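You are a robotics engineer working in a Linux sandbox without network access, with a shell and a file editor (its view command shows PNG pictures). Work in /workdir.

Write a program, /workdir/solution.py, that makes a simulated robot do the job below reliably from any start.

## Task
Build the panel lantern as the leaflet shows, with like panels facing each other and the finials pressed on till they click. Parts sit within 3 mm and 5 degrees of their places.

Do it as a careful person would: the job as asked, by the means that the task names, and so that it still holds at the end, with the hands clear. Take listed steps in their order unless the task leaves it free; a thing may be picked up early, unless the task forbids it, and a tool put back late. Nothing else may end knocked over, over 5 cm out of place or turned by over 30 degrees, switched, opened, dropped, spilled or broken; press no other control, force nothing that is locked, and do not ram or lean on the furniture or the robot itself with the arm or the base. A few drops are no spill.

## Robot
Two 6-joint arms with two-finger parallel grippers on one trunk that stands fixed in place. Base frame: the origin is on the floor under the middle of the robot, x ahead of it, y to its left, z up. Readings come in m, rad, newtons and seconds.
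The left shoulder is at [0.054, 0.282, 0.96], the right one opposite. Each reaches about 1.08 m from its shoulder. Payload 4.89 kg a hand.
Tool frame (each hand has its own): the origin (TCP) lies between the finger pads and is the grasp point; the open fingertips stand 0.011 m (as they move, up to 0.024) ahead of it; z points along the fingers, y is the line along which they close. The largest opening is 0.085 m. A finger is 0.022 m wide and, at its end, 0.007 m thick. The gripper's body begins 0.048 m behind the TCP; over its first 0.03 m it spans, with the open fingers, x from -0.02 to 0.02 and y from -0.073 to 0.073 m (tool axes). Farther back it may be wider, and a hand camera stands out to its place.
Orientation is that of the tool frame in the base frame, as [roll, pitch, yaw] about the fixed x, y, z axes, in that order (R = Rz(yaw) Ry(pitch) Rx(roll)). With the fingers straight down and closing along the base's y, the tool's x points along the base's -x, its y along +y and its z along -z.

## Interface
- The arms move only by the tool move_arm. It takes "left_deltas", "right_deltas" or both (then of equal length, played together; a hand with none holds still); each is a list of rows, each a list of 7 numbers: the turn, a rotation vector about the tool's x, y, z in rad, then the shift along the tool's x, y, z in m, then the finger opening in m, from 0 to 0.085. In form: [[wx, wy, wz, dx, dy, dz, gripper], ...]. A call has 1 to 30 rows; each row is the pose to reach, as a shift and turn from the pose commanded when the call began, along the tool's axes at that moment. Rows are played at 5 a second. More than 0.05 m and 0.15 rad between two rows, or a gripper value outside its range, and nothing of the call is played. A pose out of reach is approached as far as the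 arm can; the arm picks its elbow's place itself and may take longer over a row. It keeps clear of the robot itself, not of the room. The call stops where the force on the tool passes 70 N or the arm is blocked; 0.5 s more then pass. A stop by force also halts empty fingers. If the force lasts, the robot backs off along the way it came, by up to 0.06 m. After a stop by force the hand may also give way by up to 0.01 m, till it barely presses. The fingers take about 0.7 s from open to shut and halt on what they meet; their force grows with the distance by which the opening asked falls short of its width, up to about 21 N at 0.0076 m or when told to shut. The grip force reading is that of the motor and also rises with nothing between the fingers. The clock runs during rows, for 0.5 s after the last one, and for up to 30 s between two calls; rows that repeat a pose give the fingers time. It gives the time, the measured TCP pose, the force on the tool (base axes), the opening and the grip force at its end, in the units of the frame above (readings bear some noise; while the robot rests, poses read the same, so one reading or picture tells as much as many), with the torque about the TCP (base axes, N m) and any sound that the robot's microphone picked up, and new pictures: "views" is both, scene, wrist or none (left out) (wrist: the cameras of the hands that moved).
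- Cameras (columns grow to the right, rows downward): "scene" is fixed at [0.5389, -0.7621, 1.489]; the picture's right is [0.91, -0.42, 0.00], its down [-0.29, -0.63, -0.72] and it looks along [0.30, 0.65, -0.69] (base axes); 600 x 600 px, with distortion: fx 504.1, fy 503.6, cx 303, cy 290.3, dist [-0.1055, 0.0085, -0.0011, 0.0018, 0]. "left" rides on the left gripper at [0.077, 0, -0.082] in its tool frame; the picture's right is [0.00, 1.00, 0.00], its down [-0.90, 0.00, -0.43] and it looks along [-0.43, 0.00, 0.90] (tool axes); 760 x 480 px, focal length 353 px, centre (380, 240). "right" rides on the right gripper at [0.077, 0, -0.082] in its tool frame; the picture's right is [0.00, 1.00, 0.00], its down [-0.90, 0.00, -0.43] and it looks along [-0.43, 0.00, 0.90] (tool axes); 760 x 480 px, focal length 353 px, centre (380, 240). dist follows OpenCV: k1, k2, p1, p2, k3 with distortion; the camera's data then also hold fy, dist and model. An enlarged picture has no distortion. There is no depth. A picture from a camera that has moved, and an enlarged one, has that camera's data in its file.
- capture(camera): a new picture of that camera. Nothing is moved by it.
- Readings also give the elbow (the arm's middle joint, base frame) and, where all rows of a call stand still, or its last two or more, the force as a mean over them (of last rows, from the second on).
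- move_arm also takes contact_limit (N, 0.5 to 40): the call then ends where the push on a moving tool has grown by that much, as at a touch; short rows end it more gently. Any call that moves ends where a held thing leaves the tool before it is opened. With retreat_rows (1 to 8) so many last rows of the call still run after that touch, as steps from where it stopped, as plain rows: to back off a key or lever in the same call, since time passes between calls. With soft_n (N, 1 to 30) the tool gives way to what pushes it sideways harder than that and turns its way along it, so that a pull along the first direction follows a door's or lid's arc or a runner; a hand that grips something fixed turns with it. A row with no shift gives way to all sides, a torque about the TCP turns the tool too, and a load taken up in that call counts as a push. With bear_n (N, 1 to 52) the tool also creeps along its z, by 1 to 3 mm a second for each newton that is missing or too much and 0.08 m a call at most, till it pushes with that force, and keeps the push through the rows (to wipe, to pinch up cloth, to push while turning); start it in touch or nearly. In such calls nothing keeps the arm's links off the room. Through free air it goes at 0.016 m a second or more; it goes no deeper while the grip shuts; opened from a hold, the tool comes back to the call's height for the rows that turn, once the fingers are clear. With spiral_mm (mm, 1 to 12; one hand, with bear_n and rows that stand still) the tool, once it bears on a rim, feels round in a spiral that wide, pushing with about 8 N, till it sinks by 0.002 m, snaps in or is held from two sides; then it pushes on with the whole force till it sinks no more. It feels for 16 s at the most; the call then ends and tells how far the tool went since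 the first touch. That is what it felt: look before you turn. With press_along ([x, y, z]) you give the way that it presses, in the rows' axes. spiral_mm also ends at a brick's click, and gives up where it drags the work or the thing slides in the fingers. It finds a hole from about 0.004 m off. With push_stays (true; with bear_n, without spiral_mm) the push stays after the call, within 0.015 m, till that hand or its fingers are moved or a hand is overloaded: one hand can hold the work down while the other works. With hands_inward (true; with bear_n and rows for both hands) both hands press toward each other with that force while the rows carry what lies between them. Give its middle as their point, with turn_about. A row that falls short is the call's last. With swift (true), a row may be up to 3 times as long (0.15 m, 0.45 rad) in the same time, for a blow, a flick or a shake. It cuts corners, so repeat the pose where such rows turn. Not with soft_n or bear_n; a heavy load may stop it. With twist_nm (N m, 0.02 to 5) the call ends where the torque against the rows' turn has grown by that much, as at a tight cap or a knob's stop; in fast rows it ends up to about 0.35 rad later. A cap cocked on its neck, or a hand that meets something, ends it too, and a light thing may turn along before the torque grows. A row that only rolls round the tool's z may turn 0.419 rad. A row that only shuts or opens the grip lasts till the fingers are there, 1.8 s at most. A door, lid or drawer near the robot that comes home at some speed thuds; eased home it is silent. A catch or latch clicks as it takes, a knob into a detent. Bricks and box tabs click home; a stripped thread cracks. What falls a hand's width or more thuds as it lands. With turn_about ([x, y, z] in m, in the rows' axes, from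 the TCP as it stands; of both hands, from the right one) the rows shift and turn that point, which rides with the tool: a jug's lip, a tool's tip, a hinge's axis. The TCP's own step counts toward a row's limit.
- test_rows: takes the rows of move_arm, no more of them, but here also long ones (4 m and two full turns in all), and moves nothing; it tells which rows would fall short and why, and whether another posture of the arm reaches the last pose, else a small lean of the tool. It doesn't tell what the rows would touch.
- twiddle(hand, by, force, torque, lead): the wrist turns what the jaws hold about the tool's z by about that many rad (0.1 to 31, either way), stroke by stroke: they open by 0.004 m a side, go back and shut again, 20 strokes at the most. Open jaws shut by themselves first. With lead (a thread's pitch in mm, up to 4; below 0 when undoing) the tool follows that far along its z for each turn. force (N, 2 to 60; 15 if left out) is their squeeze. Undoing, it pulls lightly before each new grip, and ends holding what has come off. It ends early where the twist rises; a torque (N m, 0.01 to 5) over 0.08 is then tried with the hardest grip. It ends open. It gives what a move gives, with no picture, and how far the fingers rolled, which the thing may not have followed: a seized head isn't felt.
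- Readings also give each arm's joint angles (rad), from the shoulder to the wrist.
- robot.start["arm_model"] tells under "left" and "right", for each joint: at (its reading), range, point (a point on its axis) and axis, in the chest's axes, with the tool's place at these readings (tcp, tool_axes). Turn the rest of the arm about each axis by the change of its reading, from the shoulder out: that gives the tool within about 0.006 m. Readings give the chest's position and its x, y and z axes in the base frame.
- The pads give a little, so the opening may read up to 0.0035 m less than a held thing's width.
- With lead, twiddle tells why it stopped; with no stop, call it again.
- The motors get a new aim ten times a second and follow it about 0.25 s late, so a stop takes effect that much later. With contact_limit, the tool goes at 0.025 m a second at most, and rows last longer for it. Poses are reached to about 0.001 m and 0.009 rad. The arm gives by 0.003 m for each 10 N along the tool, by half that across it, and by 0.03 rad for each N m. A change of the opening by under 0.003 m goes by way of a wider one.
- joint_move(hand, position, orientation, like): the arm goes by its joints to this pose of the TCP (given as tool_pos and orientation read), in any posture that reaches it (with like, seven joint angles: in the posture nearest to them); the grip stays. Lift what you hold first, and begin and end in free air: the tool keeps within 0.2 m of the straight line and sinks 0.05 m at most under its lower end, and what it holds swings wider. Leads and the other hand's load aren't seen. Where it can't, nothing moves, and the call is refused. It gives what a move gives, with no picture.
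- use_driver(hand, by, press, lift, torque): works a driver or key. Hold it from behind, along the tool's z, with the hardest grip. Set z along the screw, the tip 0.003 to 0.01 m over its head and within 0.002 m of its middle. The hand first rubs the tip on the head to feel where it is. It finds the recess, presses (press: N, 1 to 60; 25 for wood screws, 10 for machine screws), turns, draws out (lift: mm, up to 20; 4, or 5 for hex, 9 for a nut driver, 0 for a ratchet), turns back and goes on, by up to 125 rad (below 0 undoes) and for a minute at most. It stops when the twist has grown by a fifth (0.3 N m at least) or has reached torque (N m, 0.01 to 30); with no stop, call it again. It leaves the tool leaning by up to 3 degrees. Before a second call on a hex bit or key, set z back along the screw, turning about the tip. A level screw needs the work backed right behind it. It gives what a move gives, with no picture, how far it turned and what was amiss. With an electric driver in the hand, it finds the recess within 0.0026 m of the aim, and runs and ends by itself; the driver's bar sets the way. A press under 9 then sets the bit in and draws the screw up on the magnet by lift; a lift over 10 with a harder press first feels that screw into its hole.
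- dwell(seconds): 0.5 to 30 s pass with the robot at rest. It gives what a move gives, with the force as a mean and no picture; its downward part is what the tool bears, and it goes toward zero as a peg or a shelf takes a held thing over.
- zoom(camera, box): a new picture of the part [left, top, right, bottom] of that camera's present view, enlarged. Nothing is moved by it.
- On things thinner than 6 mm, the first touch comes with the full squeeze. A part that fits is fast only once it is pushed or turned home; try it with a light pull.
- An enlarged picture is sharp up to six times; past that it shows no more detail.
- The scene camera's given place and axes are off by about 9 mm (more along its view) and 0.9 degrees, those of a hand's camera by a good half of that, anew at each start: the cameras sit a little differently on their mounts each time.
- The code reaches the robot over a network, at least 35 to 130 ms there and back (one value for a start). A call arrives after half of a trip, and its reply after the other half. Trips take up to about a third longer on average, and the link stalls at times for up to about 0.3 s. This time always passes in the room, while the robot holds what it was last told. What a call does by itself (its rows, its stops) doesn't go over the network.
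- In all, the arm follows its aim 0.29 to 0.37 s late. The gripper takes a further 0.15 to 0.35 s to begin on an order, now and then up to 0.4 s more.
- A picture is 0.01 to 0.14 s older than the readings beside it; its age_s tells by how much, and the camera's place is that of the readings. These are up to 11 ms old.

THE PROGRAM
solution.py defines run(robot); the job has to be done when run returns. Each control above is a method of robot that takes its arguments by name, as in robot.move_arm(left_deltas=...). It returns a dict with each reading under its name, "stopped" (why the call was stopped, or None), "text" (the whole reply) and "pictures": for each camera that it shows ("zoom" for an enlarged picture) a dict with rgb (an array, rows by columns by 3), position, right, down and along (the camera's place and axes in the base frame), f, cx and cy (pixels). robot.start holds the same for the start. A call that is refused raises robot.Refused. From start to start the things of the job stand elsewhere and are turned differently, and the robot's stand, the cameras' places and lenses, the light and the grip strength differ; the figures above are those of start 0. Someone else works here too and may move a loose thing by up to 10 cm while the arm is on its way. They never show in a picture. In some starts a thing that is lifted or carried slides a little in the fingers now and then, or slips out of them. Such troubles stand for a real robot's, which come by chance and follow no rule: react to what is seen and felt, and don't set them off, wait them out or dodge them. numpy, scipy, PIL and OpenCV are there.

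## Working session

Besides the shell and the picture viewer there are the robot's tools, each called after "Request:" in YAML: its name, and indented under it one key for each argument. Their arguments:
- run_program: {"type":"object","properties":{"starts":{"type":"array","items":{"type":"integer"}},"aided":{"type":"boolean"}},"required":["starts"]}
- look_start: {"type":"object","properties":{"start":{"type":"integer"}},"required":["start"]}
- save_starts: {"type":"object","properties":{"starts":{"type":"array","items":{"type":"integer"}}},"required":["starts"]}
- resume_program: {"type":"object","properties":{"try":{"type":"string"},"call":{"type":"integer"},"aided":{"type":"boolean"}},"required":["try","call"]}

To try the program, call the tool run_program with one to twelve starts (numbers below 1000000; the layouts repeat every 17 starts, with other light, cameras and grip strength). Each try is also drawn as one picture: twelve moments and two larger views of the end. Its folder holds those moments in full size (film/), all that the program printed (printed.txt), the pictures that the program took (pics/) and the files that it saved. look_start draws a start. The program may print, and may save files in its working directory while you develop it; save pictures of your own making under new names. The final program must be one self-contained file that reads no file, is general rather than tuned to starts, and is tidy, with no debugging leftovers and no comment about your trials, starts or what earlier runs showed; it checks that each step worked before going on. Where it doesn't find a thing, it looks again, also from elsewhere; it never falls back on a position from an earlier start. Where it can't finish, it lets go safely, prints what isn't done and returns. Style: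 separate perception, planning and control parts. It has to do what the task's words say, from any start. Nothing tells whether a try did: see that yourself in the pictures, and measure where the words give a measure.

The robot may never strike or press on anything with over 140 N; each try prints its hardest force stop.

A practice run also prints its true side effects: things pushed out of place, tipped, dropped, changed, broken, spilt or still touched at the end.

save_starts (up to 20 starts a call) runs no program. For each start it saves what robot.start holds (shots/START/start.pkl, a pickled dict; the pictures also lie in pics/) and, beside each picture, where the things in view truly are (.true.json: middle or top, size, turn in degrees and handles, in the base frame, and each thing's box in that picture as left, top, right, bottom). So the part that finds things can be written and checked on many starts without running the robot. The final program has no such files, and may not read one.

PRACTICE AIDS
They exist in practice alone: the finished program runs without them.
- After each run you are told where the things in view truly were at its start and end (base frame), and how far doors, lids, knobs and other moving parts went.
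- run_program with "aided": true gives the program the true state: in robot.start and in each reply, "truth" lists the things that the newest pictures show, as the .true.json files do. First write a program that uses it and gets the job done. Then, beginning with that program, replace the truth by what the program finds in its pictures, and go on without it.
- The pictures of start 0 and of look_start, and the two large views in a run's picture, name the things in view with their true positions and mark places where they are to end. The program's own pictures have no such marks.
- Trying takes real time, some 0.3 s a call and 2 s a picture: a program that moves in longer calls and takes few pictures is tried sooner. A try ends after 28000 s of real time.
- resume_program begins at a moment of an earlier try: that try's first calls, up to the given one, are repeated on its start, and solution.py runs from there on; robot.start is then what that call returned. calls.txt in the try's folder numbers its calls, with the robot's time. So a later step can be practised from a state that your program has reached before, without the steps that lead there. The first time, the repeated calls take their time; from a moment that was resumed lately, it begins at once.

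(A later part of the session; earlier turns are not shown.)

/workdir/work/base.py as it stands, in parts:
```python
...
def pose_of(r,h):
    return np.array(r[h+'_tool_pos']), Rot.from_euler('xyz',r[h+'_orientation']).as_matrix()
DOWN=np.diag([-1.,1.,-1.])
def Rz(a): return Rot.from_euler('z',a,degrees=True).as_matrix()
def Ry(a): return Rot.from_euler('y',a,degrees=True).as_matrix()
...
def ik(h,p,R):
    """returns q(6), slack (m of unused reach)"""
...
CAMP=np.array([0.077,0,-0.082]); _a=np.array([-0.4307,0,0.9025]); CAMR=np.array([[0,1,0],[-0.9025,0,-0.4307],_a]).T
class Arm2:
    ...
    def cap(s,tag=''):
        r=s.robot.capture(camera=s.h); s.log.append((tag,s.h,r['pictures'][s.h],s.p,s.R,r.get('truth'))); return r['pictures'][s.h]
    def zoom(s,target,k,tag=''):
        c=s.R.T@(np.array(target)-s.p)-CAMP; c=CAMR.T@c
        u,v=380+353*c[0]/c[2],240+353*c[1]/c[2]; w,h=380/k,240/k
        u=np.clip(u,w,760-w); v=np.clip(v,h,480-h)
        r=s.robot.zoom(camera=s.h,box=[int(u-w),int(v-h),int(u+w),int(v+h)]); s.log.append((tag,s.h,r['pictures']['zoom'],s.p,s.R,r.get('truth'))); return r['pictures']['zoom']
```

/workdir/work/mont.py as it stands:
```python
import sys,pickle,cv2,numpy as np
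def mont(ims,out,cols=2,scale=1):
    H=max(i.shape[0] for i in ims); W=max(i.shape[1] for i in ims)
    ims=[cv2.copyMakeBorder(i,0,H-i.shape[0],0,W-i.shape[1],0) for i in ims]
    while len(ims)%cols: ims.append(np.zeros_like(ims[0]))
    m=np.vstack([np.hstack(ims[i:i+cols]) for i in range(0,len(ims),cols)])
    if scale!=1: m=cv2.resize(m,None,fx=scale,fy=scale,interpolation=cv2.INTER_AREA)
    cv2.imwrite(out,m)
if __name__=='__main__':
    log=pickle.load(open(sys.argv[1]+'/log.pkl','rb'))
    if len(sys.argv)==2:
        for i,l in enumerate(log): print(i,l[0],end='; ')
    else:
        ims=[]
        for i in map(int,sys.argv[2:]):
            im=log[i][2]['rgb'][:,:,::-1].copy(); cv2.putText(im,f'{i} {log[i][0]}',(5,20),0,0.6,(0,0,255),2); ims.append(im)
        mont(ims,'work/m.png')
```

View /workdir/work/m.png

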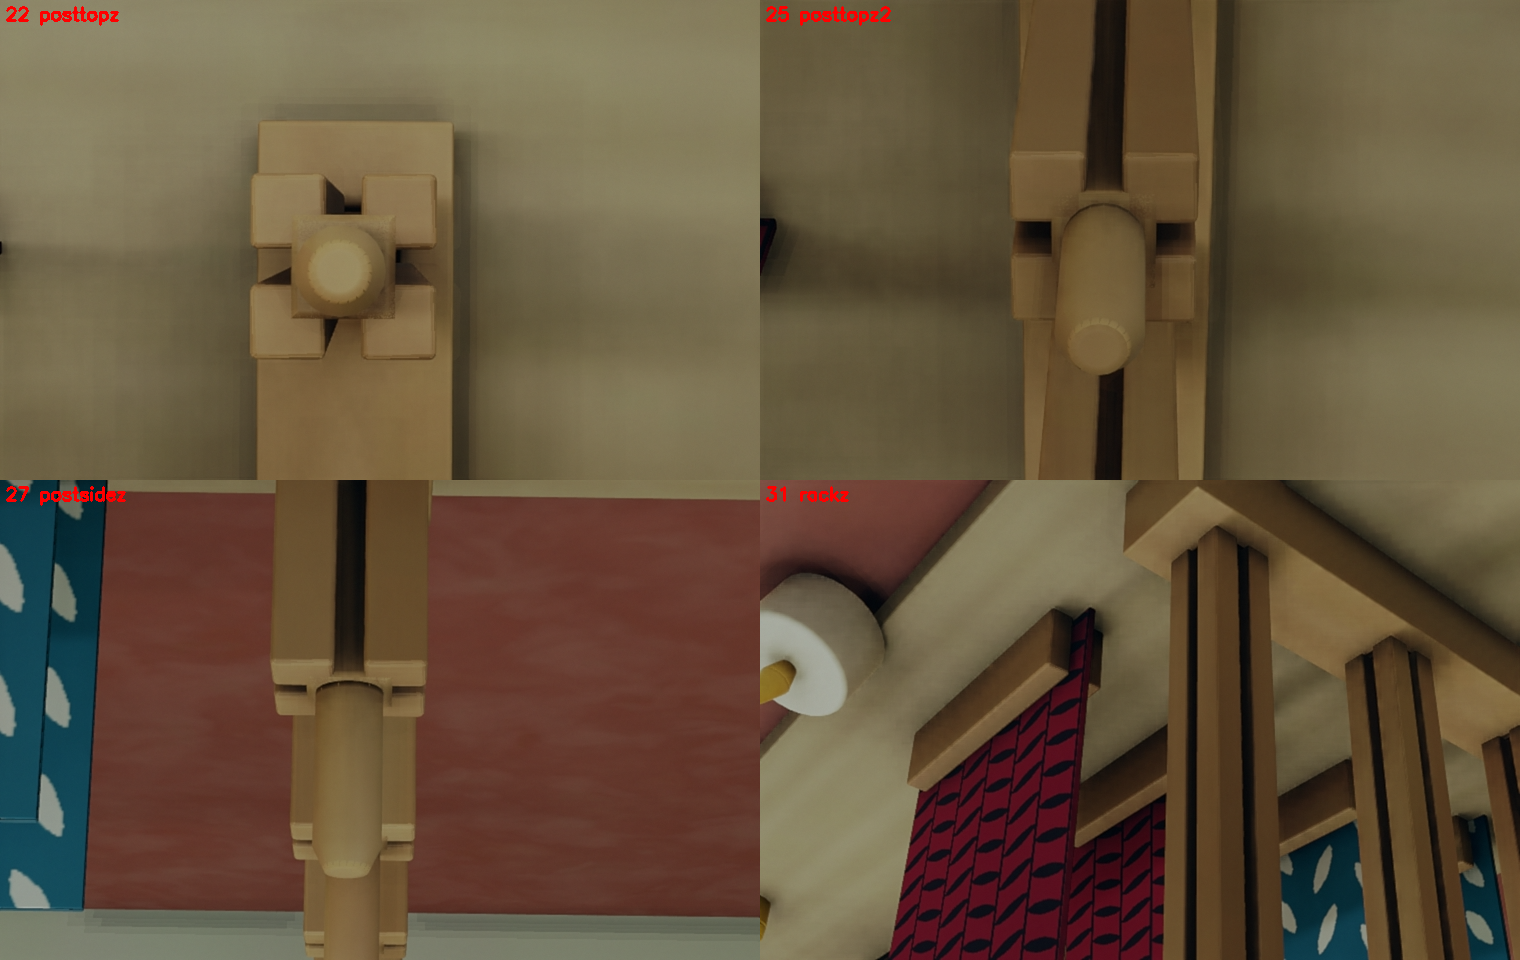

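```bash
cd /workdir; cat > work/ba1.py <<'E'
import sys,pickle; sys.path.insert(0,'work')
from base import *
from scipy.optimize import least_squares
np.set_printoptions(precision=4,suppress=True,linewidth=200)
def camof(pic,x=np.zeros(7)):
    R=np.array([pic['right'],pic['down'],pic['along']]).T
    u,_,vt=np.linalg.svd(R); R=u@vt
    return np.array(pic['position'])+R@x[3:6], R@Rot.from_rotvec(x[:3]).as_matrix(), pic['f']*(1+x[6])
def proj(pic,P,x=np.zeros(7)):
    o,R,f=camof(pic,x); c=(np.array(P)-o)@R
    return c[...,:2]/c[...,2:]*f+[pic['cx']-0.5,pic['cy']-0.5]
def unproj(pic,uv,x,z=None,axis=2):
    o,R,f=camof(pic,x); d=R@np.array([(uv[0]-pic['cx']+.5)/f,(uv[1]-pic['cy']+.5)/f,1]); return o+d*(z-o[axis])/d[axis]
def hole(pic,P,size=0.012):
    uv=proj(pic,P); o,R,f=camof(pic); s=size*f/((P-o)@R)[2]
    r=int(s*1.5); u,v=uv.astype(int)
    g=pic['rgb'][...,0].astype(float)
    if not(0<u<760 and 0<v<480): return None
    u0,v0=max(u-r,0),max(v-r,0); w=g[v0:v+r,u0:u+r]
    med=np.median(w); lo=np.percentile(w,2)
    if lo>0.4*med: return None
    n,lab,st,cen=cv2.connectedComponentsWithStats((w<(med+lo)/2).astype(np.uint8))
    best=None
    for i in range(1,n):
        x,y,ww,hh,a=st[i]
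        if x==0 or y==0 or x+ww==w.shape[1] or y+hh==w.shape[0] or a<0.25*s*s or a>1.6*s*s: continue
        m=cv2.dilate((lab==i).astype(np.uint8),np.ones((5,5)))
        wt=np.clip((0.75*med+0.25*lo-w)/(0.5*(med-lo)),0,1)*m
        yy,xx=np.mgrid[:w.shape[0],:w.shape[1]]
        best=np.array([(xx*wt).sum()/wt.sum()+u0,(yy*wt).sum()/wt.sum()+v0])
    return best
if __name__=='__main__':
  log=pickle.load(open('runs/003_start0/log.pkl','rb'))
  S=np.array([[1,1,0],[1,-1,0],[-1,1,0],[-1,-1,0]])
  obs=[]
  for i,l in enumerate(log):
    if l[1]!='right' or i>11: continue
    for k in range(4):
        uv=hole(l[2],np.array([0.92,0,0.775])+S[k]*0.058)
        if uv is not None: obs.append((i,k,uv))
  for free in (0,1):
    def res(x):
        c=np.append(x[:6],x[6]*free)
        return np.concatenate([(proj(log[i][2],x[7:10]+Rz(x[10])@S[k]*x[11],c)-uv)*353/log[i][2]['f'] for i,k,uv in obs])
    r=least_squares(res,[0]*7+[0.92,0,0.775,0,0.058],x_scale='jac')
    print(r.x,np.std(r.fun)); 
    J=r.jac; print(np.sqrt(np.diag(np.linalg.pinv(J.T@J)))*np.std(r.fun))
  for o,e in zip(obs,r.fun.reshape(-1,2)): print(o[0],o[1],e)
E
python3 work/ba1.py
```

```text
[     0.0069      0.0008      0.0094      0.0012     -0.0018      0.0021 -41055.0719      0.9181     -0.0002      0.7775     -0.0756      0.059 ] 0.1821600914933466
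[0.0008 0.0009 0.0016 0.0002 0.0002 0.0042 0.     0.0001 0.0001 0.0003 0.0936 0.001 ]
[ 0.0069  0.0007  0.0094  0.0012 -0.0018  0.002   0.0004  0.9181 -0.0002  0.7775 -0.0764  0.059 ] 0.18214276719821124
[0.0008 0.0009 0.0016 0.0002 0.0002 0.0043 0.0038 0.0001 0.0001 0.0003 0.0939 0.001 ]
0 0 [-0.2526  0.115 ]
0 1 [-0.2948  0.2104]
0 2 [-0.2168  0.0367]
0 3 [-0.1548  0.256 ]
1 0 [-0.1159  0.0764]
1 1 [-0.0924  0.1496]
1 2 [-0.1392  0.0293]
1 3 [-0.0009  0.2651]
3 2 [-0.1086  0.1134]
4 0 [ 0.355  -0.1382]
4 1 [ 0.3679 -0.0772]
4 2 [ 0.3257 -0.1321]
4 3 [ 0.1732 -0.1083]
5 0 [ 0.3483 -0.1083]
5 1 [ 0.3943 -0.0237]
5 2 [ 0.2771 -0.1004]
5 3 [ 0.1974 -0.1162]
6 0 [-0.0447 -0.1771]
6 1 [-0.0964 -0.3047]
6 2 [-0.2738 -0.0698]
6 3 [-0.153  -0.0279]
7 0 [-0.1394 -0.1648]
7 1 [-0.1314 -0.2918]
7 2 [-0.3429 -0.0985]
7 3 [-0.1933 -0.0579]
9 2 [-0.3354 -0.0517]
10 0 [0.2041 0.1879]
10 1 [ 0.0432 -0.0513]
10 2 [0.0832 0.0751]
10 3 [0.0864 0.1133]
11 0 [0.1331 0.1895]
11 1 [-0.0028  0.0049]
11 2 [0.0499 0.1065]
11 3 [0.0725 0.0752]
```

```bash
cd /workdir; cat >> work/base.py <<'E'
def fk(h,q):
    psi=-q[0]; e=np.array([np.cos(psi),np.sin(psi),0]); a=np.array([-e[1],e[0],0]); k=np.array([0,0,1.])
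    J=np.array([0.06,0.42,0.96])+0.425*(np.sin(q[1])*e+np.cos(q[1])*k)+0.392*(np.sin(q[1]+q[2])*e+np.cos(q[1]+q[2])*k)
    pt=q[1]+q[2]-q[3]; n=np.cos(pt)*e-np.sin(pt)*k; W=J-0.134*a+0.1*n
    z=-a*np.cos(q[4])-np.cross(n,a)*np.sin(q[4]); x=-n*np.cos(q[5])+np.cross(z,n)*np.sin(q[5])
    M=np.array([1,1 if h=='left' else -1,1.]); x=x*M; zz=z*M
    return (W+0.242*z)*M,np.array([x,np.cross(zz,x),zz]).T
def travel(s,p,R,g=None,hold=2):
    g=s.g if g is None else g
    q0,_=ik(s.h,s.p,s.R); q1,sl=ik(s.h,p,R)
    if sl<0.002 or abs(q1[5])>3.04: print('UNREACHABLE',s.h,p,sl,q1); return None
    n=2
    while True:
        P=[fk(s.h,q0+(q1-q0)*t) for t in np.linspace(0,1,n+1)]
        if max(max(np.linalg.norm(a[0]-b[0])/0.045,Rot.from_matrix(a[1].T@b[1]).magnitude()/0.14) for a,b in zip(P,P[1:]))<1: break
        n+=1
    P=P[1:]+[P[-1]]*hold
    while P:
        rows=[[float(v) for v in list(Rot.from_matrix(s.R.T@b).as_rotvec())+list(s.R.T@(a-s.p))+[g]] for a,b in P[:30]]; P=P[30:]
        r=s.robot.move_arm(**{s.h+'_deltas':rows},views='none'); s.p,s.R=pose_of(r,s.h)
    s.g=g; s.last=r
    print('%.1f'%r['t'],s.h,'travel',np.round(p,4),'err',np.round((s.p-p)*1000,1),np.round(np.degrees(Rot.from_matrix(s.R@R.T).as_rotvec()),2),'slack %.3f'%sl,r['stopped'])
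    return r
Arm2.travel=travel
def aim(s,target,R,dist,**kw):
    c=np.array(target)-dist*(R@CAMR[:,2]); return s.travel(c-R@CAMP,R,**kw)
Arm2.aim=aim
E
cat work/base.py > solution.py; cat >> solution.py <<'E'
def run(robot):
    log=[]
    L=Arm2(robot,'left',log); R=Arm2(robot,'right',log)
    try: go(robot,L,R)
    finally: pickle.dump(log,open('log.pkl','wb'))
def go(robot,L,R):
    # gripper shape
    G=np.array([0.65,0.15,1.0])
    L.travel(G,DOWN)
    look=Rz(90)@Ry(-64.5)@DOWN
    R.aim(G+[0,0,0.09],look,0.33); R.cap('grip_x_open')
    L.travel(G,Rz(90)@DOWN); R.cap('grip_y_open')
    L.go(G,g=0.03,hold=4); R.cap('grip_y_30')
    L.go(G,g=0.0,hold=4); R.cap('grip_y_0'); R.zoom(G+[0,0,0.02],3,'tips')
    L.travel(G,DOWN); R.cap('grip_x_0'); R.zoom(G+[0,0,0.02],3,'tips')
    for i in range(3): L.go(G,DOWN,hold=2)
    for i in range(1,5): L.go(G+[0.0003*i,0,0],DOWN,hold=2)
    R.travel([0.6,-0.3,1.0],DOWN)
    T=Ry(-40)@DOWN
    P=np.array([0.769,0.3,0.872])
    L.travel(P-0.08*T[:,2],T,g=0.045); L.go(P,T,step=0.02,hold=2); L.go(P,T,hold=1); L.cap('pregrip')
    print(L.go(P,T,g=0.0)['text']); L.cap('grip')
    L.go(P+[0,0,0.03],T,step=0.01); L.go(P+[0,0,0.14],T)
    Q=np.array([0.80,0.05,1.0]); L.travel(Q,T); L.cap('held'); L.zoom(Q+[0,0,-0.09],3,'heldz')
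    R.aim(Q+[0,0,-0.04],look,0.25); R.cap('side'); R.zoom(Q+[0,0,-0.11],6,'tenon'); R.zoom(Q+[0,0,0.02],4,'top')
    S=np.array([0.918-0.058,0.058,0.7775+0.118])
    R.aim(S-[0,0,0.1],Rz(60)@Ry(-35)@DOWN,0.3)
    L.go(S+[0,0,0.005],T,hold=2); L.go(S+[0,0,0.005],T,hold=2);R.zoom(S-[0,0,0.118],6,'above'); L.zoom(S-[0,0,0.118],6,'above')
    print(L.go(S+[0,0,-0.02],T,step=0.003,contact_limit=8)['text']); R.zoom(S-[0,0,0.118],6,'in')
    print(L.go(L.p+[0,0,-0.01],T,step=0.002,contact_limit=20)['text']); R.zoom(S-[0,0,0.118],6,'in2')
    L.go(L.p+[0,0,0.002],T,hold=2)
    L.go(L.p+[0,0,0.002],T,hold=2)
    L.go(L.p+[0,0,0.002],T,hold=2)
    L.go(L.p+[0,0,0.002],T,hold=2)
    R.zoom(S-[0,0,0.118],6,'pull')
    L.go(L.p+[0,0,-0.015],T,step=0.002,contact_limit=10)
    for k in range(4): L.go(L.p+[0.001,0,0],T,hold=2)
    L.go(L.p+[-0.004,0,0],T,hold=2)
    for k in range(4): L.go(L.p+[0,0.001,0],T,hold=2)
    L.go(L.p+[0,-0.004,0],T,hold=2)
    L.go(L.p,g=0.045); L.go(L.p-0.08*T[:,2],T); R.cap('end')
E
```

```text
(no output)
```

Request:
run_program:
  starts: [0]

```text
start 0: the program ran to its end; ended at 80 s after 64 calls; force stops 0; side effects: none; picture: runs/004_start0/film.png
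truly, at the start (base frame, m): battery candle middle [0.705, 0.177, 0.767], turned 114.0 degrees; opal chimney middle [0.707, -0.474, 0.765], turned 162.0 degrees; grooved post middle [0.769, 0.3, 0.835], turned -90.0 degrees; grooved post middle [0.834, 0.3, 0.835], turned -90.0 degrees; grooved post middle [0.899, 0.3, 0.835], turned -90.0 degrees; grooved post middle [0.964, 0.3, 0.835], turned -90.0 degrees; fabric panel middle [0.9, 0.19, 0.811], turned -90.0 degrees; fabric panel middle [0.768, 0.19, 0.812], turned -90.0 degrees; fabric panel middle [0.965, 0.19, 0.811], turned -90.0 degrees; fabric panel middle [0.835, 0.19, 0.811], turned -90.0 degrees; crown frame middle [0.914, -0.2, 0.769], turned -90.0 degrees; opal diffuser middle [0.895, -0.451, 0.76], turned 117.0 degrees; finial middle [0.728, -0.346, 0.764], turned -95.0 degrees; finial middle [0.766, -0.036, 0.764], turned 123.0 degrees; finial middle [0.841, -0.338, 0.764], turned 104.0 degrees; finial middle [0.91, -0.319, 0.764], turned -122.0 degrees
truly, at the end (base frame, m): battery candle middle [0.705, 0.177, 0.767], turned 114.0 degrees; opal chimney middle [0.707, -0.474, 0.765], turned 162.0 degrees; grooved post middle [0.861, 0.059, 0.839], turned -90.0 degrees; grooved post middle [0.834, 0.3, 0.835], turned -90.0 degrees; grooved post middle [0.899, 0.3, 0.835], turned -90.0 degrees; grooved post middle [0.964, 0.3, 0.835], turned -90.0 degrees; fabric panel middle [0.9, 0.19, 0.811], turned -90.0 degrees; fabric panel middle [0.768, 0.19, 0.812], turned -90.0 degrees; fabric panel middle [0.965, 0.19, 0.811], turned -90.0 degrees; fabric panel middle [0.835, 0.19, 0.811], turned -90.0 degrees; crown frame middle [0.914, -0.2, 0.769], turned -90.0 degrees; opal diffuser middle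 [0.895, -0.451, 0.76], turned 117.0 degrees; finial middle [0.728, -0.346, 0.764], turned -95.0 degrees; finial middle [0.766, -0.036, 0.764], turned 123.0 degrees; finial middle [0.841, -0.338, 0.764], turned 104.0 degrees; finial middle [0.91, -0.319, 0.764], turned -122.0 degrees
's z of: [3.316, -2.793]
chest position: [-0.0005, -0.0003, 0.9602]
chest axes: [[1.0, 0.0, 0.0004], [0.0, 1.0, 0.0], [-0.0004, 0.0, 1.0]]
58.8 left go [0.8606 0.0579 0.8786] err [ 0.3  0.3 -2.3] [-0.07  0.06  0.03] F [1.1, -0.3, 13.4] w 0.018 20.6 slack 0.166 None None
60.1 left go [0.8609 0.0582 0.8783] err [-0.1  0.1 -2. ] [-0.07  0.18  0.03] F [2.0, 0.2, 9.5] w 0.018 21.0 slack 0.166 None None
61.4 left go [0.8608 0.0583 0.8783] err [ 0.2 -0.2 -2. ] [ 0.03  0.29 -0.01] F [-0.2, 0.4, 7.0] w 0.018 20.8 slack 0.167 None None
62.8 left go [0.861  0.0581 0.8783] err [-0.3  0.1 -2. ] [0.03 0.06 0.11] F [0.0, -0.1, 3.9] w 0.018 21.2 slack 0.166 None None
64.5 left go [0.8607 0.0582 0.8613] err [ 0.4 -0.1 14.8] [-0.02  0.01  0.01] F [1.3, 0.0, 0.7] w 0.018 21.1 slack 0.167 stopped in row 6 (left hand): the force on the tool changed by as much as was asked; the commanded pose now lies on the row's line, as far along as the tool got None
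65.8 left go [0.8621 0.0581 0.8761] err [-0.8  0.   0. ] [0.03 0.12 0.05] F [0.0, 1.3, -0.2] w 0.018 21.3 slack 0.165 None None
67.2 left go [0.8623 0.0581 0.8761] err [0.2 0.  0.1] [-0.07  0.41  0.03] F [-0.9, -1.4, 0.1] w 0.018 20.6 slack 0.165 None None
68.5 left go [0.8635 0.0581 0.8762] err [-0.1 -0.1 -0.2] [-0.03  0.01 -0.05] F [-1.4, -0.6, 0.4] w 0.018 20.8 slack 0.164 None None
69.8 left go [0.8644 0.058  0.876 ] err [-0.2 -0.4  0.2] [0.25 0.01 0.11] F [-2.5, -0.1, 0.3] w 0.018 20.9 slack 0.163 None None
71.1 left go [0.8602 0.0576 0.8762] err [1.  0.1 0.1] [ 0.16 -0.57  0.04] F [1.1, -0.4, 0.0] w 0.018 20.2 slack 0.167 None None
72.5 left go [0.8612 0.0587 0.8763] err [-0.5  0.5 -0.2] [-0.55  0.06 -0.26] F [1.6, -0.8, 1.0] w 0.018 20.7 slack 0.166 None None
73.8 left go [0.8607 0.0602 0.8761] err [-0.2 -0.8  0.1] [-0.47  0.06 -0.3 ] F [1.5, -4.1, 1.1] w 0.018 21.2 slack 0.168 None None
75.1 left go [0.8605 0.0604 0.8762] err [ 0.5 -1.   0. ] [-0.16  0.18  0.19] F [-0.4, -4.8, 0.5] w 0.018 21.0 slack 0.168 None None
76.5 left go [0.861  0.0604 0.8762] err [ 0.  -1.   0.2] [0.16 0.18 0.04] F [0.0, -4.6, 1.0] w 0.018 20.5 slack 0.167 None None
77.8 left go [0.861  0.0554 0.8764] err [-0.1  2.7 -0.2] [ 0.68 -0.11  0.08] F [0.0, -0.1, 0.5] w 0.018 20.7 slack 0.165 None None
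79.1 left go [0.8609 0.0581 0.8762] err [ 0.  -0.1  0. ] [0. 0. 0.] F [0.5, -0.7, -0.5] w 0.0451 0.0 slack 0.166 None None
80.2 left go [0.8095 0.058  0.9375] err [-0.1  1.3 -0.4] [-0.02 -0.39 -0.04] F [-0.6, 0.2, -0.4] w 0.0451 0.2 slack 0.205 None None
```

```bash
cd /workdir; cat runs/004*/printed.txt | grep -v -e '^right_' -e chest -e elbow -e joint; python3 work/mont.py runs/004_start0
```

```text
1.8 left travel [0.65 0.15 1.  ] err [0.3 1.3 0.3] [ 0.03 -0.   -0.03] slack 0.212 None
5.7 right travel [ 0.65   -0.0728  1.1241] err [0.1 0.  0.3] [-0.1   0.14 -0.01] slack 0.258 None
9.4 left travel [0.65 0.15 1.  ] err [-0.3 -0.9  0.4] [-0.    0.09  0.1 ] slack 0.212 None
11.2 left go [0.65 0.15 1.  ] err [ 0.1 -0.2 -0.6] [0. 0. 0.] F [0.0, -1.3, -0.4] w 0.0299 0.0 slack 0.212 None None
13.5 left go [0.65 0.15 1.  ] err [ 0.1 -0.2 -0.6] [0. 0. 0.] F [-0.5, 0.0, 0.7] w 0.0 16.5 slack 0.212 None None
17.2 left travel [0.65 0.15 1.  ] err [-0.1 -0.4  0.8] [0.02 0.   0.09] slack 0.212 None
18.6 left go [0.65 0.15 1.  ] err [ 0.1  0.6 -0.2] [0.02 0.   0.09] F [0.6, 0.3, 0.0] w 0.0 16.6 slack 0.212 None None
20.0 left go [0.65 0.15 1.  ] err [ 0.  -0.3  0.6] [-0.03  0.   -0.38] F [-0.1, 0.5, -0.7] w 0.0 17.1 slack 0.212 None None
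21.3 left go [0.65 0.15 1.  ] err [-0.2 -0.3 -0.6] [0.02 0.   0.21] F [-0.6, 0.7, 0.4] w 0.0 16.5 slack 0.212 None None
22.6 left go [0.6503 0.15   1.    ] err [0.2 0.5 0.3] [0.02 0.   0.21] F [0.5, 1.0, 0.0] w 0.0 16.9 slack 0.212 None None
24.0 left go [0.6506 0.15   1.    ] err [-0.1  0.5  0.2] [-0.03  0.   -0.44] F [0.3, 0.0, -0.6] w 0.0 16.8 slack 0.212 None None
25.3 left go [0.6509 0.15   1.    ] err [0.4 0.1 0. ] [-0.02 -0.    0.09] F [-0.4, 0.3, 0.8] w 0.0 16.5 slack 0.212 None None
26.6 left go [0.6512 0.15   1.    ] err [-0.5 -0.8  0.1] [-0.02 -0.    0.09] F [0.1, -0.4, 0.0] w 0.0 16.8 slack 0.211 None None
30.6 right travel [ 0.6 -0.3  1. ] err [ 0.6  0.  -0.7] [0.09 0.   0.09] slack 0.297 None
32.9 left travel [0.7176 0.3    0.9333] err [ 0.7  0.5 -0.2] [-0.03 -0.22 -0.11] slack 0.385 None
34.8 left go [0.769 0.3   0.872] err [-0.6 -0.5 -0.2] [ 0.03  0.01 -0.07] F [0.3, -0.3, 0.2] w 0.0453 0.0 slack 0.342 None None
36.0 left go [0.769 0.3   0.872] err [-0.2  0.5 -0.4] [ 0.03  0.01 -0.07] F [-0.1, 0.8, -0.2] w 0.0453 0.1 slack 0.342 None None
37.6 left go [0.769 0.3   0.872] err [0.  0.1 0.9] [ 0.03 -0.11  0.06] F [-0.5, -1.2, 1.8] w 0.018 20.6 slack 0.342 None None
t: 37.6
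left_tool_pos: [0.769, 0.3001, 0.8729]
left_orientation: [3.141, 0.7, -3.141]
left_wrist_force: [-0.5, -1.2, 1.8]
left_ft_torque: [-0.05, -0.09, 0.03]
left_gripper_width: 0.018
left_grasp_force: 20.6
39.0 left go [0.769 0.3   0.902] err [-0.3 -0.4 -1. ] [ 0.03  0.01 -0.07] F [0.4, -0.4, 0.0] w 0.018 20.7 slack 0.339 None None
40.4 left go [0.769 0.3   1.012] err [ 0.3 -0.2 -0.1] [ 0.03  0.01 -0.01] F [0.8, 0.3, -0.5] w 0.018 21.4 slack 0.313 None None
42.9 left travel [0.8  0.05 1.  ] err [ 0.7 -1.2  0.3] [0.07 0.18 0.38] slack 0.195 None
47.2 right travel [ 0.8    -0.0928  0.9941] err [ 0.1 -0.8  0.1] [ 0.07 -0.14  0.04] slack 0.164 None
49.7 right travel [ 0.7845 -0.0728  0.9202] err [-0.1  0.2  0.2] [-0.18 -0.09 -0.1 ] slack 0.217 None
51.4 left go [0.86   0.058  0.9005] err [ 0.1  0.7 -0.3] [-0.07 -0.11 -0.04] F [0.3, -0.1, -0.3] w 0.018 20.7 slack 0.165 None None
52.8 left go [0.86   0.058  0.9005] err [ 0.1  0.7 -0.1] [-0.07 -0.11 -0.04] F [0.3, 0.5, 0.2] w 0.018 21.0 slack 0.165 None None
55.4 left go [0.86   0.058  0.8755] err [ 0.5 -0.2  1.5] [ 0.03  0.12 -0.07] F [0.6, -0.3, 0.7] w 0.018 20.9 slack 0.167 None None
t: 55.4
left_tool_pos: [0.8605, 0.0578, 0.877]
left_orientation: [3.141, 0.696, 3.14]
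left_wrist_force: [0.6, -0.3, 0.7]
left_ft_torque: [0.01, -0.04, 0.01]
left_gripper_width: 0.018
left_grasp_force: 20.9
57.4 left go [0.8605 0.0578 0.867 ] err [0.1 0.1 9.6] [-0.07 -0.68 -0.08] F [2.0, 0.5, 15.1] w 0.018 21.1 slack 0.167 None None
t: 57.4
left_tool_pos: [0.8606, 0.0579, 0.8766]
left_orientation: [-3.14, 0.71, -3.142]
left_wrist_force: [2.0, 0.5, 15.1]
left_ft_torque: [0.02, -0.11, 0.02]
left_gripper_width: 0.018
left_grasp_force: 21.1
58.8 left go [0.8606 0.0579 0.8786] err [ 0.3  0.3 -2.3] [-0.07  0.06  0.03] F [1.1, -0.3, 13.4] w 0.018 20.6 slack 0.166 None None
60.1 left go [0.8609 0.0582 0.8783] err [-0.1  0.1 -2. ] [-0.07  0.18  0.03] F [2.0, 0.2, 9.5] w 0.018 21.0 slack 0.166 None None
61.4 left go [0.8608 0.0583 0.8783] err [ 0.2 -0.2 -2. ] [ 0.03  0.29 -0.01] F [-0.2, 0.4, 7.0] w 0.018 20.8 slack 0.167 None None
62.8 left go [0.861  0.0581 0.8783] err [-0.3  0.1 -2. ] [0.03 0.06 0.11] F [0.0, -0.1, 3.9] w 0.018 21.2 slack 0.166 None None
64.5 left go [0.8607 0.0582 0.8613] err [ 0.4 -0.1 14.8] [-0.02  0.01  0.01] F [1.3, 0.0, 0.7] w 0.018 21.1 slack 0.167 stopped in row 6 (left hand): the force on the tool changed by as much as was asked; the commanded pose now lies on the row's line, as far along as the tool got None
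65.8 left go [0.8621 0.0581 0.8761] err [-0.8  0.   0. ] [0.03 0.12 0.05] F [0.0, 1.3, -0.2] w 0.018 21.3 slack 0.165 None None
67.2 left go [0.8623 0.0581 0.8761] err [0.2 0.  0.1] [-0.07  0.41  0.03] F [-0.9, -1.4, 0.1] w 0.018 20.6 slack 0.165 None None
68.5 left go [0.8635 0.0581 0.8762] err [-0.1 -0.1 -0.2] [-0.03  0.01 -0.05] F [-1.4, -0.6, 0.4] w 0.018 20.8 slack 0.164 None None
69.8 left go [0.8644 0.058  0.876 ] err [-0.2 -0.4  0.2] [0.25 0.01 0.11] F [-2.5, -0.1, 0.3] w 0.018 20.9 slack 0.163 None None
71.1 left go [0.8602 0.0576 0.8762] err [1.  0.1 0.1] [ 0.16 -0.57  0.04] F [1.1, -0.4, 0.0] w 0.018 20.2 slack 0.167 None None
72.5 left go [0.8612 0.0587 0.8763] err [-0.5  0.5 -0.2] [-0.55  0.06 -0.26] F [1.6, -0.8, 1.0] w 0.018 20.7 slack 0.166 None None
73.8 left go [0.8607 0.0602 0.8761] err [-0.2 -0.8  0.1] [-0.47  0.06 -0.3 ] F [1.5, -4.1, 1.1] w 0.018 21.2 slack 0.168 None None
75.1 left go [0.8605 0.0604 0.8762] err [ 0.5 -1.   0. ] [-0.16  0.18  0.19] F [-0.4, -4.8, 0.5] w 0.018 21.0 slack 0.168 None None
76.5 left go [0.861  0.0604 0.8762] err [ 0.  -1.   0.2] [0.16 0.18 0.04] F [0.0, -4.6, 1.0] w 0.018 20.5 slack 0.167 None None
77.8 left go [0.861  0.0554 0.8764] err [-0.1  2.7 -0.2] [ 0.68 -0.11  0.08] F [0.0, -0.1, 0.5] w 0.018 20.7 slack 0.165 None None
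79.1 left go [0.8609 0.0581 0.8762] err [ 0.  -0.1  0. ] [0. 0. 0.] F [0.5, -0.7, -0.5] w 0.0451 0.0 slack 0.166 None None
80.2 left go [0.8095 0.058  0.9375] err [-0.1  1.3 -0.4] [-0.02 -0.39 -0.04] F [-0.6, 0.2, -0.4] w 0.0451 0.2 slack 0.205 None None
0 grip_x_open; 1 grip_y_open; 2 grip_y_30; 3 grip_y_0; 4 tips; 5 grip_x_0; 6 tips; 7 pregrip; 8 grip; 9 held; 10 heldz; 11 side; 12 tenon; 13 top; 14 above; 15 above; 16 in; 17 in2; 18 pull; 19 end; 
```

```bash
cd /workdir; python3 work/mont.py runs/004_start0 0 1 2 3 4 6; cp work/m.png work/m0.png;  python3 work/mont.py runs/004_start0 9 11 12 14 15 17; cp work/m.png work/m1.png
```

```text
(no output)
```

View /workdir/work/m0.png

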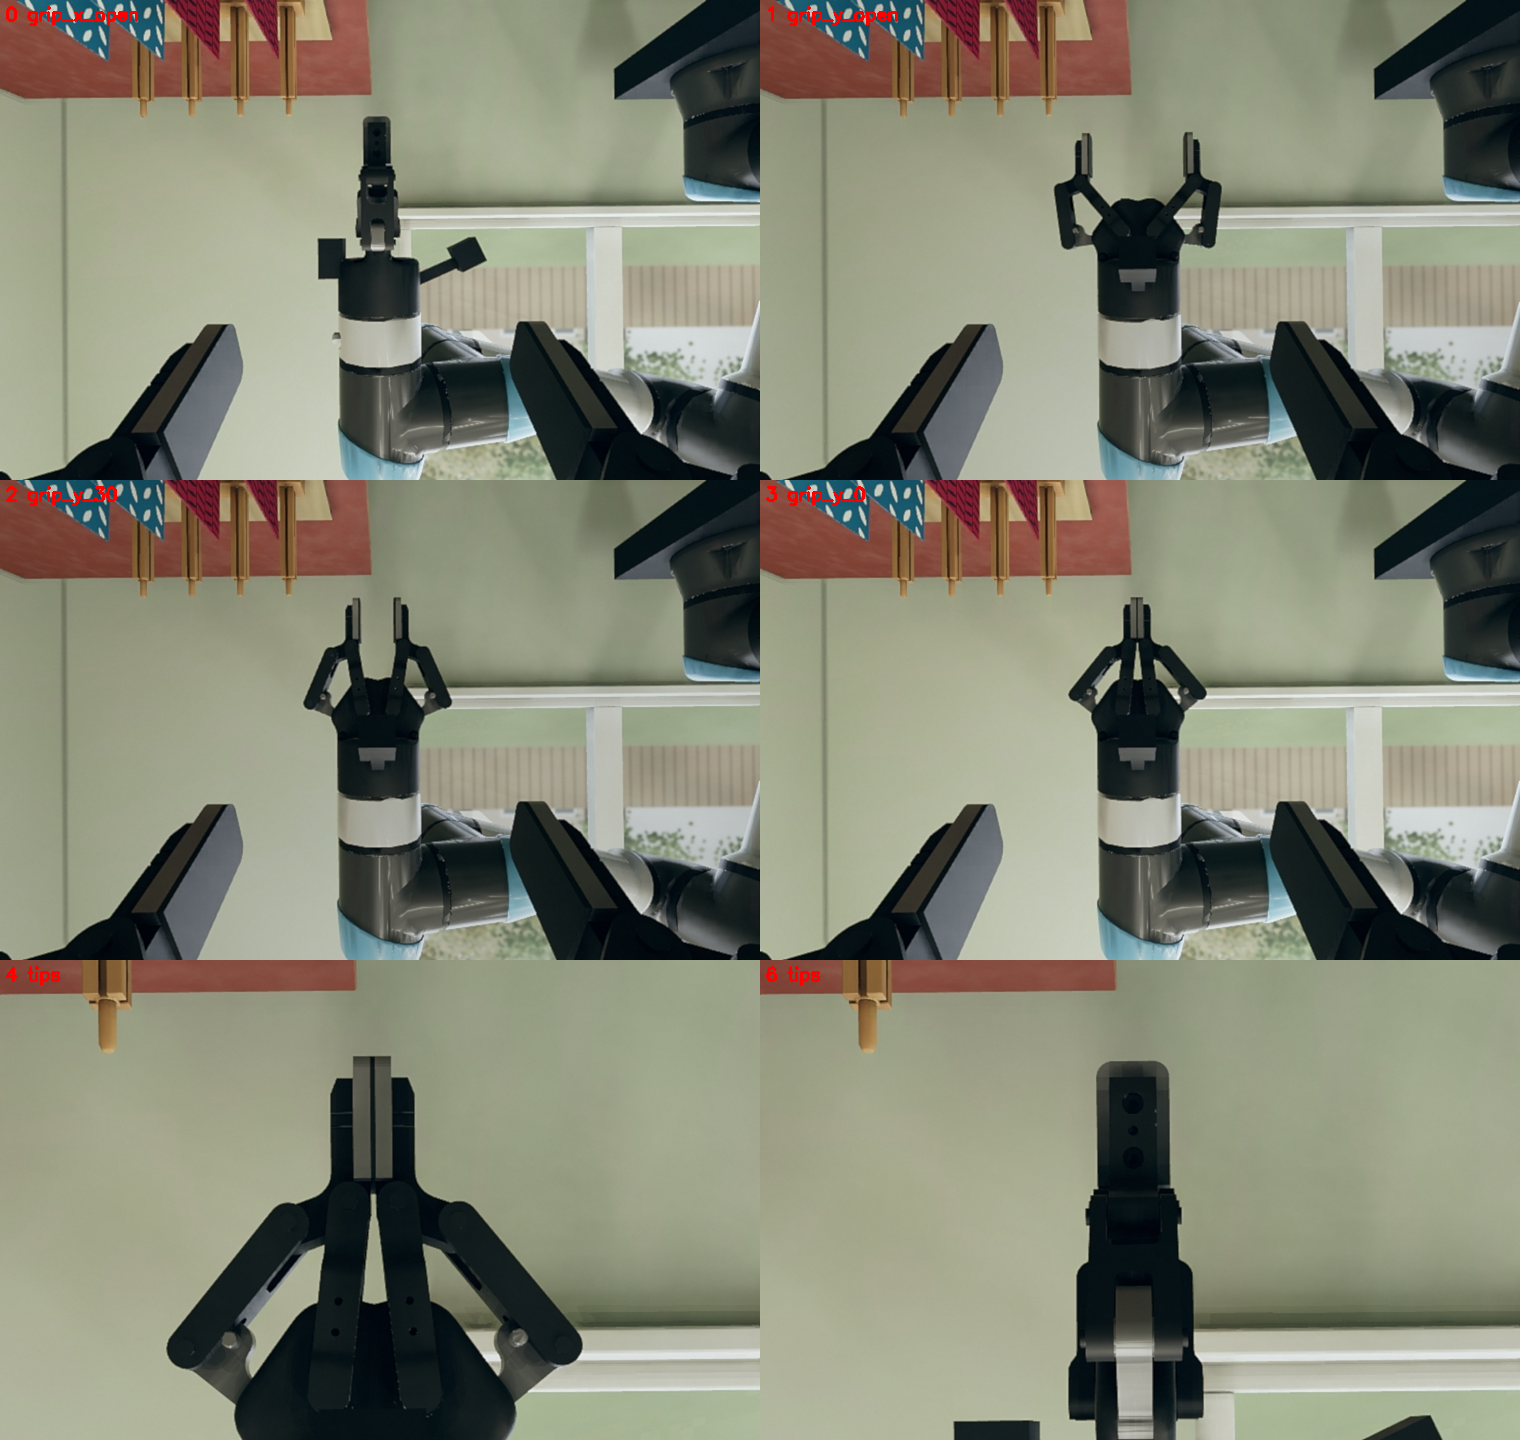

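View /workdir/work/m1.png

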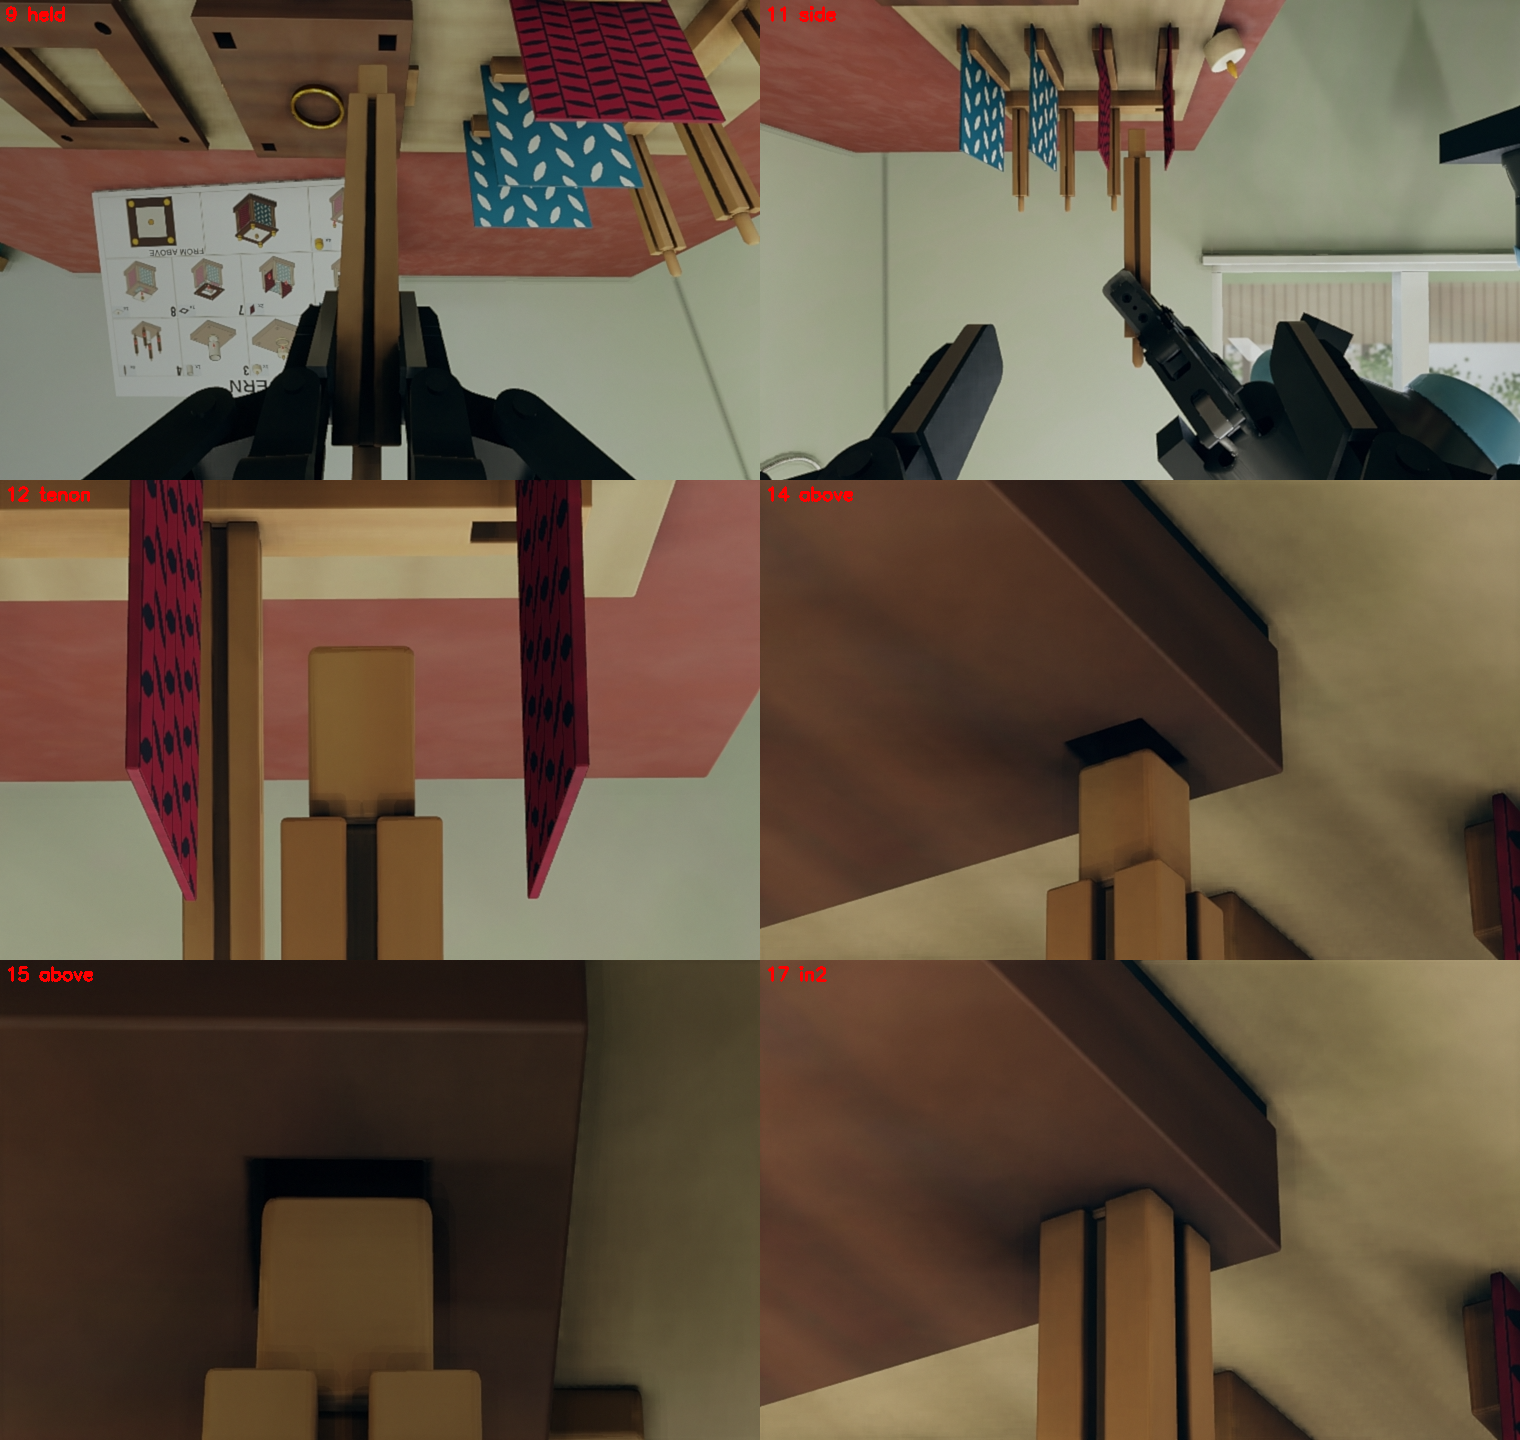

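```bash
cd /workdir; cat work/base.py > solution.py; cat >> solution.py <<'E'
def run(robot):
    log=[]
    L=Arm2(robot,'left',log); R=Arm2(robot,'right',log)
    try: go(robot,L,R)
    finally: pickle.dump(log,open('log.pkl','wb'))
UP=np.array([0,0,1.])
def snd(r):
    t=[l for l in r['text'].split('\n') if not l.startswith(('left_','right_','chest','t:','left j','right j'))]
    if t: print('   >>',t,[k for k in r if not k.startswith(('left','right','chest'))])
def go(robot,L,R):
    B=np.array([0.918,0,0.778])
    look=Rz(90)@Ry(-64.5)@DOWN
    # candle
    T=Ry(-30)@DOWN; C=np.array([0.728,0.165,0.752]); off=0.019*UP-0.012*T[:,2]
    L.aim(C+0.02*UP,Ry(-30)@DOWN,0.2); L.zoom(C+0.02*UP,4,'candle')
    L.go(C+off-0.05*T[:,2],T,g=0.06); L.go(C+off,T,step=0.02); L.go(L.p,g=0.0); L.cap('candle held')
    L.go(L.p-0.05*T[:,2]); L.go(L.p+0.13*UP); Q=np.array([0.78,0.05,1.0]); L.travel(Q+off,T)
    R.aim(Q+0.01*UP,Rz(70)@Ry(-70)@DOWN,0.2); R.zoom(Q+0.015*UP,4,'candle side')
    R.travel([0.7,-0.3,1.0],DOWN)
    L.travel(B+off+0.05*UP,T); L.go(B+off+0.01*UP,T); snd(L.go(B+off-0.005*UP,T,step=0.004,contact_limit=4)); L.go(L.p,g=0.06); L.go(L.p-0.08*T[:,2]); L.zoom(B,4,'candle in')
    L.travel([0.65,0.3,1.05],T)
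    # chimney
    C=np.array([0.783,-0.402,0.752]); off=0.06*UP-0.008*T[:,2]
    R.aim(C+0.04*UP,Ry(10)@DOWN,0.2); R.zoom(C+0.04*UP,3,'chimney')
    R.travel(C+off-0.07*T[:,2],T,g=0.075); R.go(C+off,T,step=0.02); R.go(R.p,g=0.0); R.cap('chim held')
    R.go(R.p+0.15*UP); Q=np.array([0.78,-0.05,1.0]); R.travel(Q+off,T)
    L.aim(Q+0.01*UP,Rz(-70)@Ry(-80)@DOWN,0.22); L.zoom(Q+0.03*UP,3,'chim side')
    L.travel([0.65,0.3,1.05],T,g=0.04)
    R.travel(B+off+0.07*UP,T); R.go(B+off+0.012*UP,T,step=0.02,contact_limit=4); snd(R.go(B+off-0.005*UP,T,step=0.004,contact_limit=4)); R.go(R.p,g=0.075); R.go(R.p-0.08*T[:,2]); R.zoom(B+0.03*UP,3,'chim in')
    D=np.array([0.953,-0.425,0.763])
    R.aim(D,Ry(-35)@DOWN,0.25); R.zoom(D,3,'diffuser')
    R.aim([0.914,-0.2,0.774],Ry(-15)@DOWN,0.25); R.zoom([0.914,-0.2,0.774],1.7,'crown'); R.zoom([0.914-0.058,-0.2+0.058,0.774],6,'crown hole'); R.zoom([0.792,-0.182,0.764],6,'finial')
    R.travel([0.7,-0.3,1.0],DOWN)
    T=Ry(-50)@DOWN
    for k,(sx,sy) in enumerate([(1,-1),(1,1),(-1,-1),(-1,1)]):
        P=np.array([0.769+0.065*k,0.3,0.754]); off=0.125*UP-0.005*T[:,2]
        L.travel(P+off-0.05*T[:,2]+0.06*UP,T,g=0.04); L.go(P+off-0.05*T[:,2]); L.go(P+off,step=0.02); L.go(L.p,g=0)
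        L.go(L.p+0.025*UP,step=0.01); L.go(P+off+0.19*UP)
        S=B+[0.058*sx,0.058*sy,0]
        L.go(S+off+0.165*UP,T); L.go(S+off+0.004*UP,T); L.go(S+off+0.003*UP,T)
        snd(L.go(S+off-0.024*UP,T,step=0.004,contact_limit=10))
        L.go(L.p,g=0.04); L.go(L.p-0.03*T[:,2]); L.go(L.p+0.1*UP)
    R.aim(B+0.12*UP,Rz(30)@Ry(-10)@DOWN,0.22); R.cap('posts')
    R.travel([0.7,-0.3,1.0],DOWN)
E
```

```text
(no output)
```

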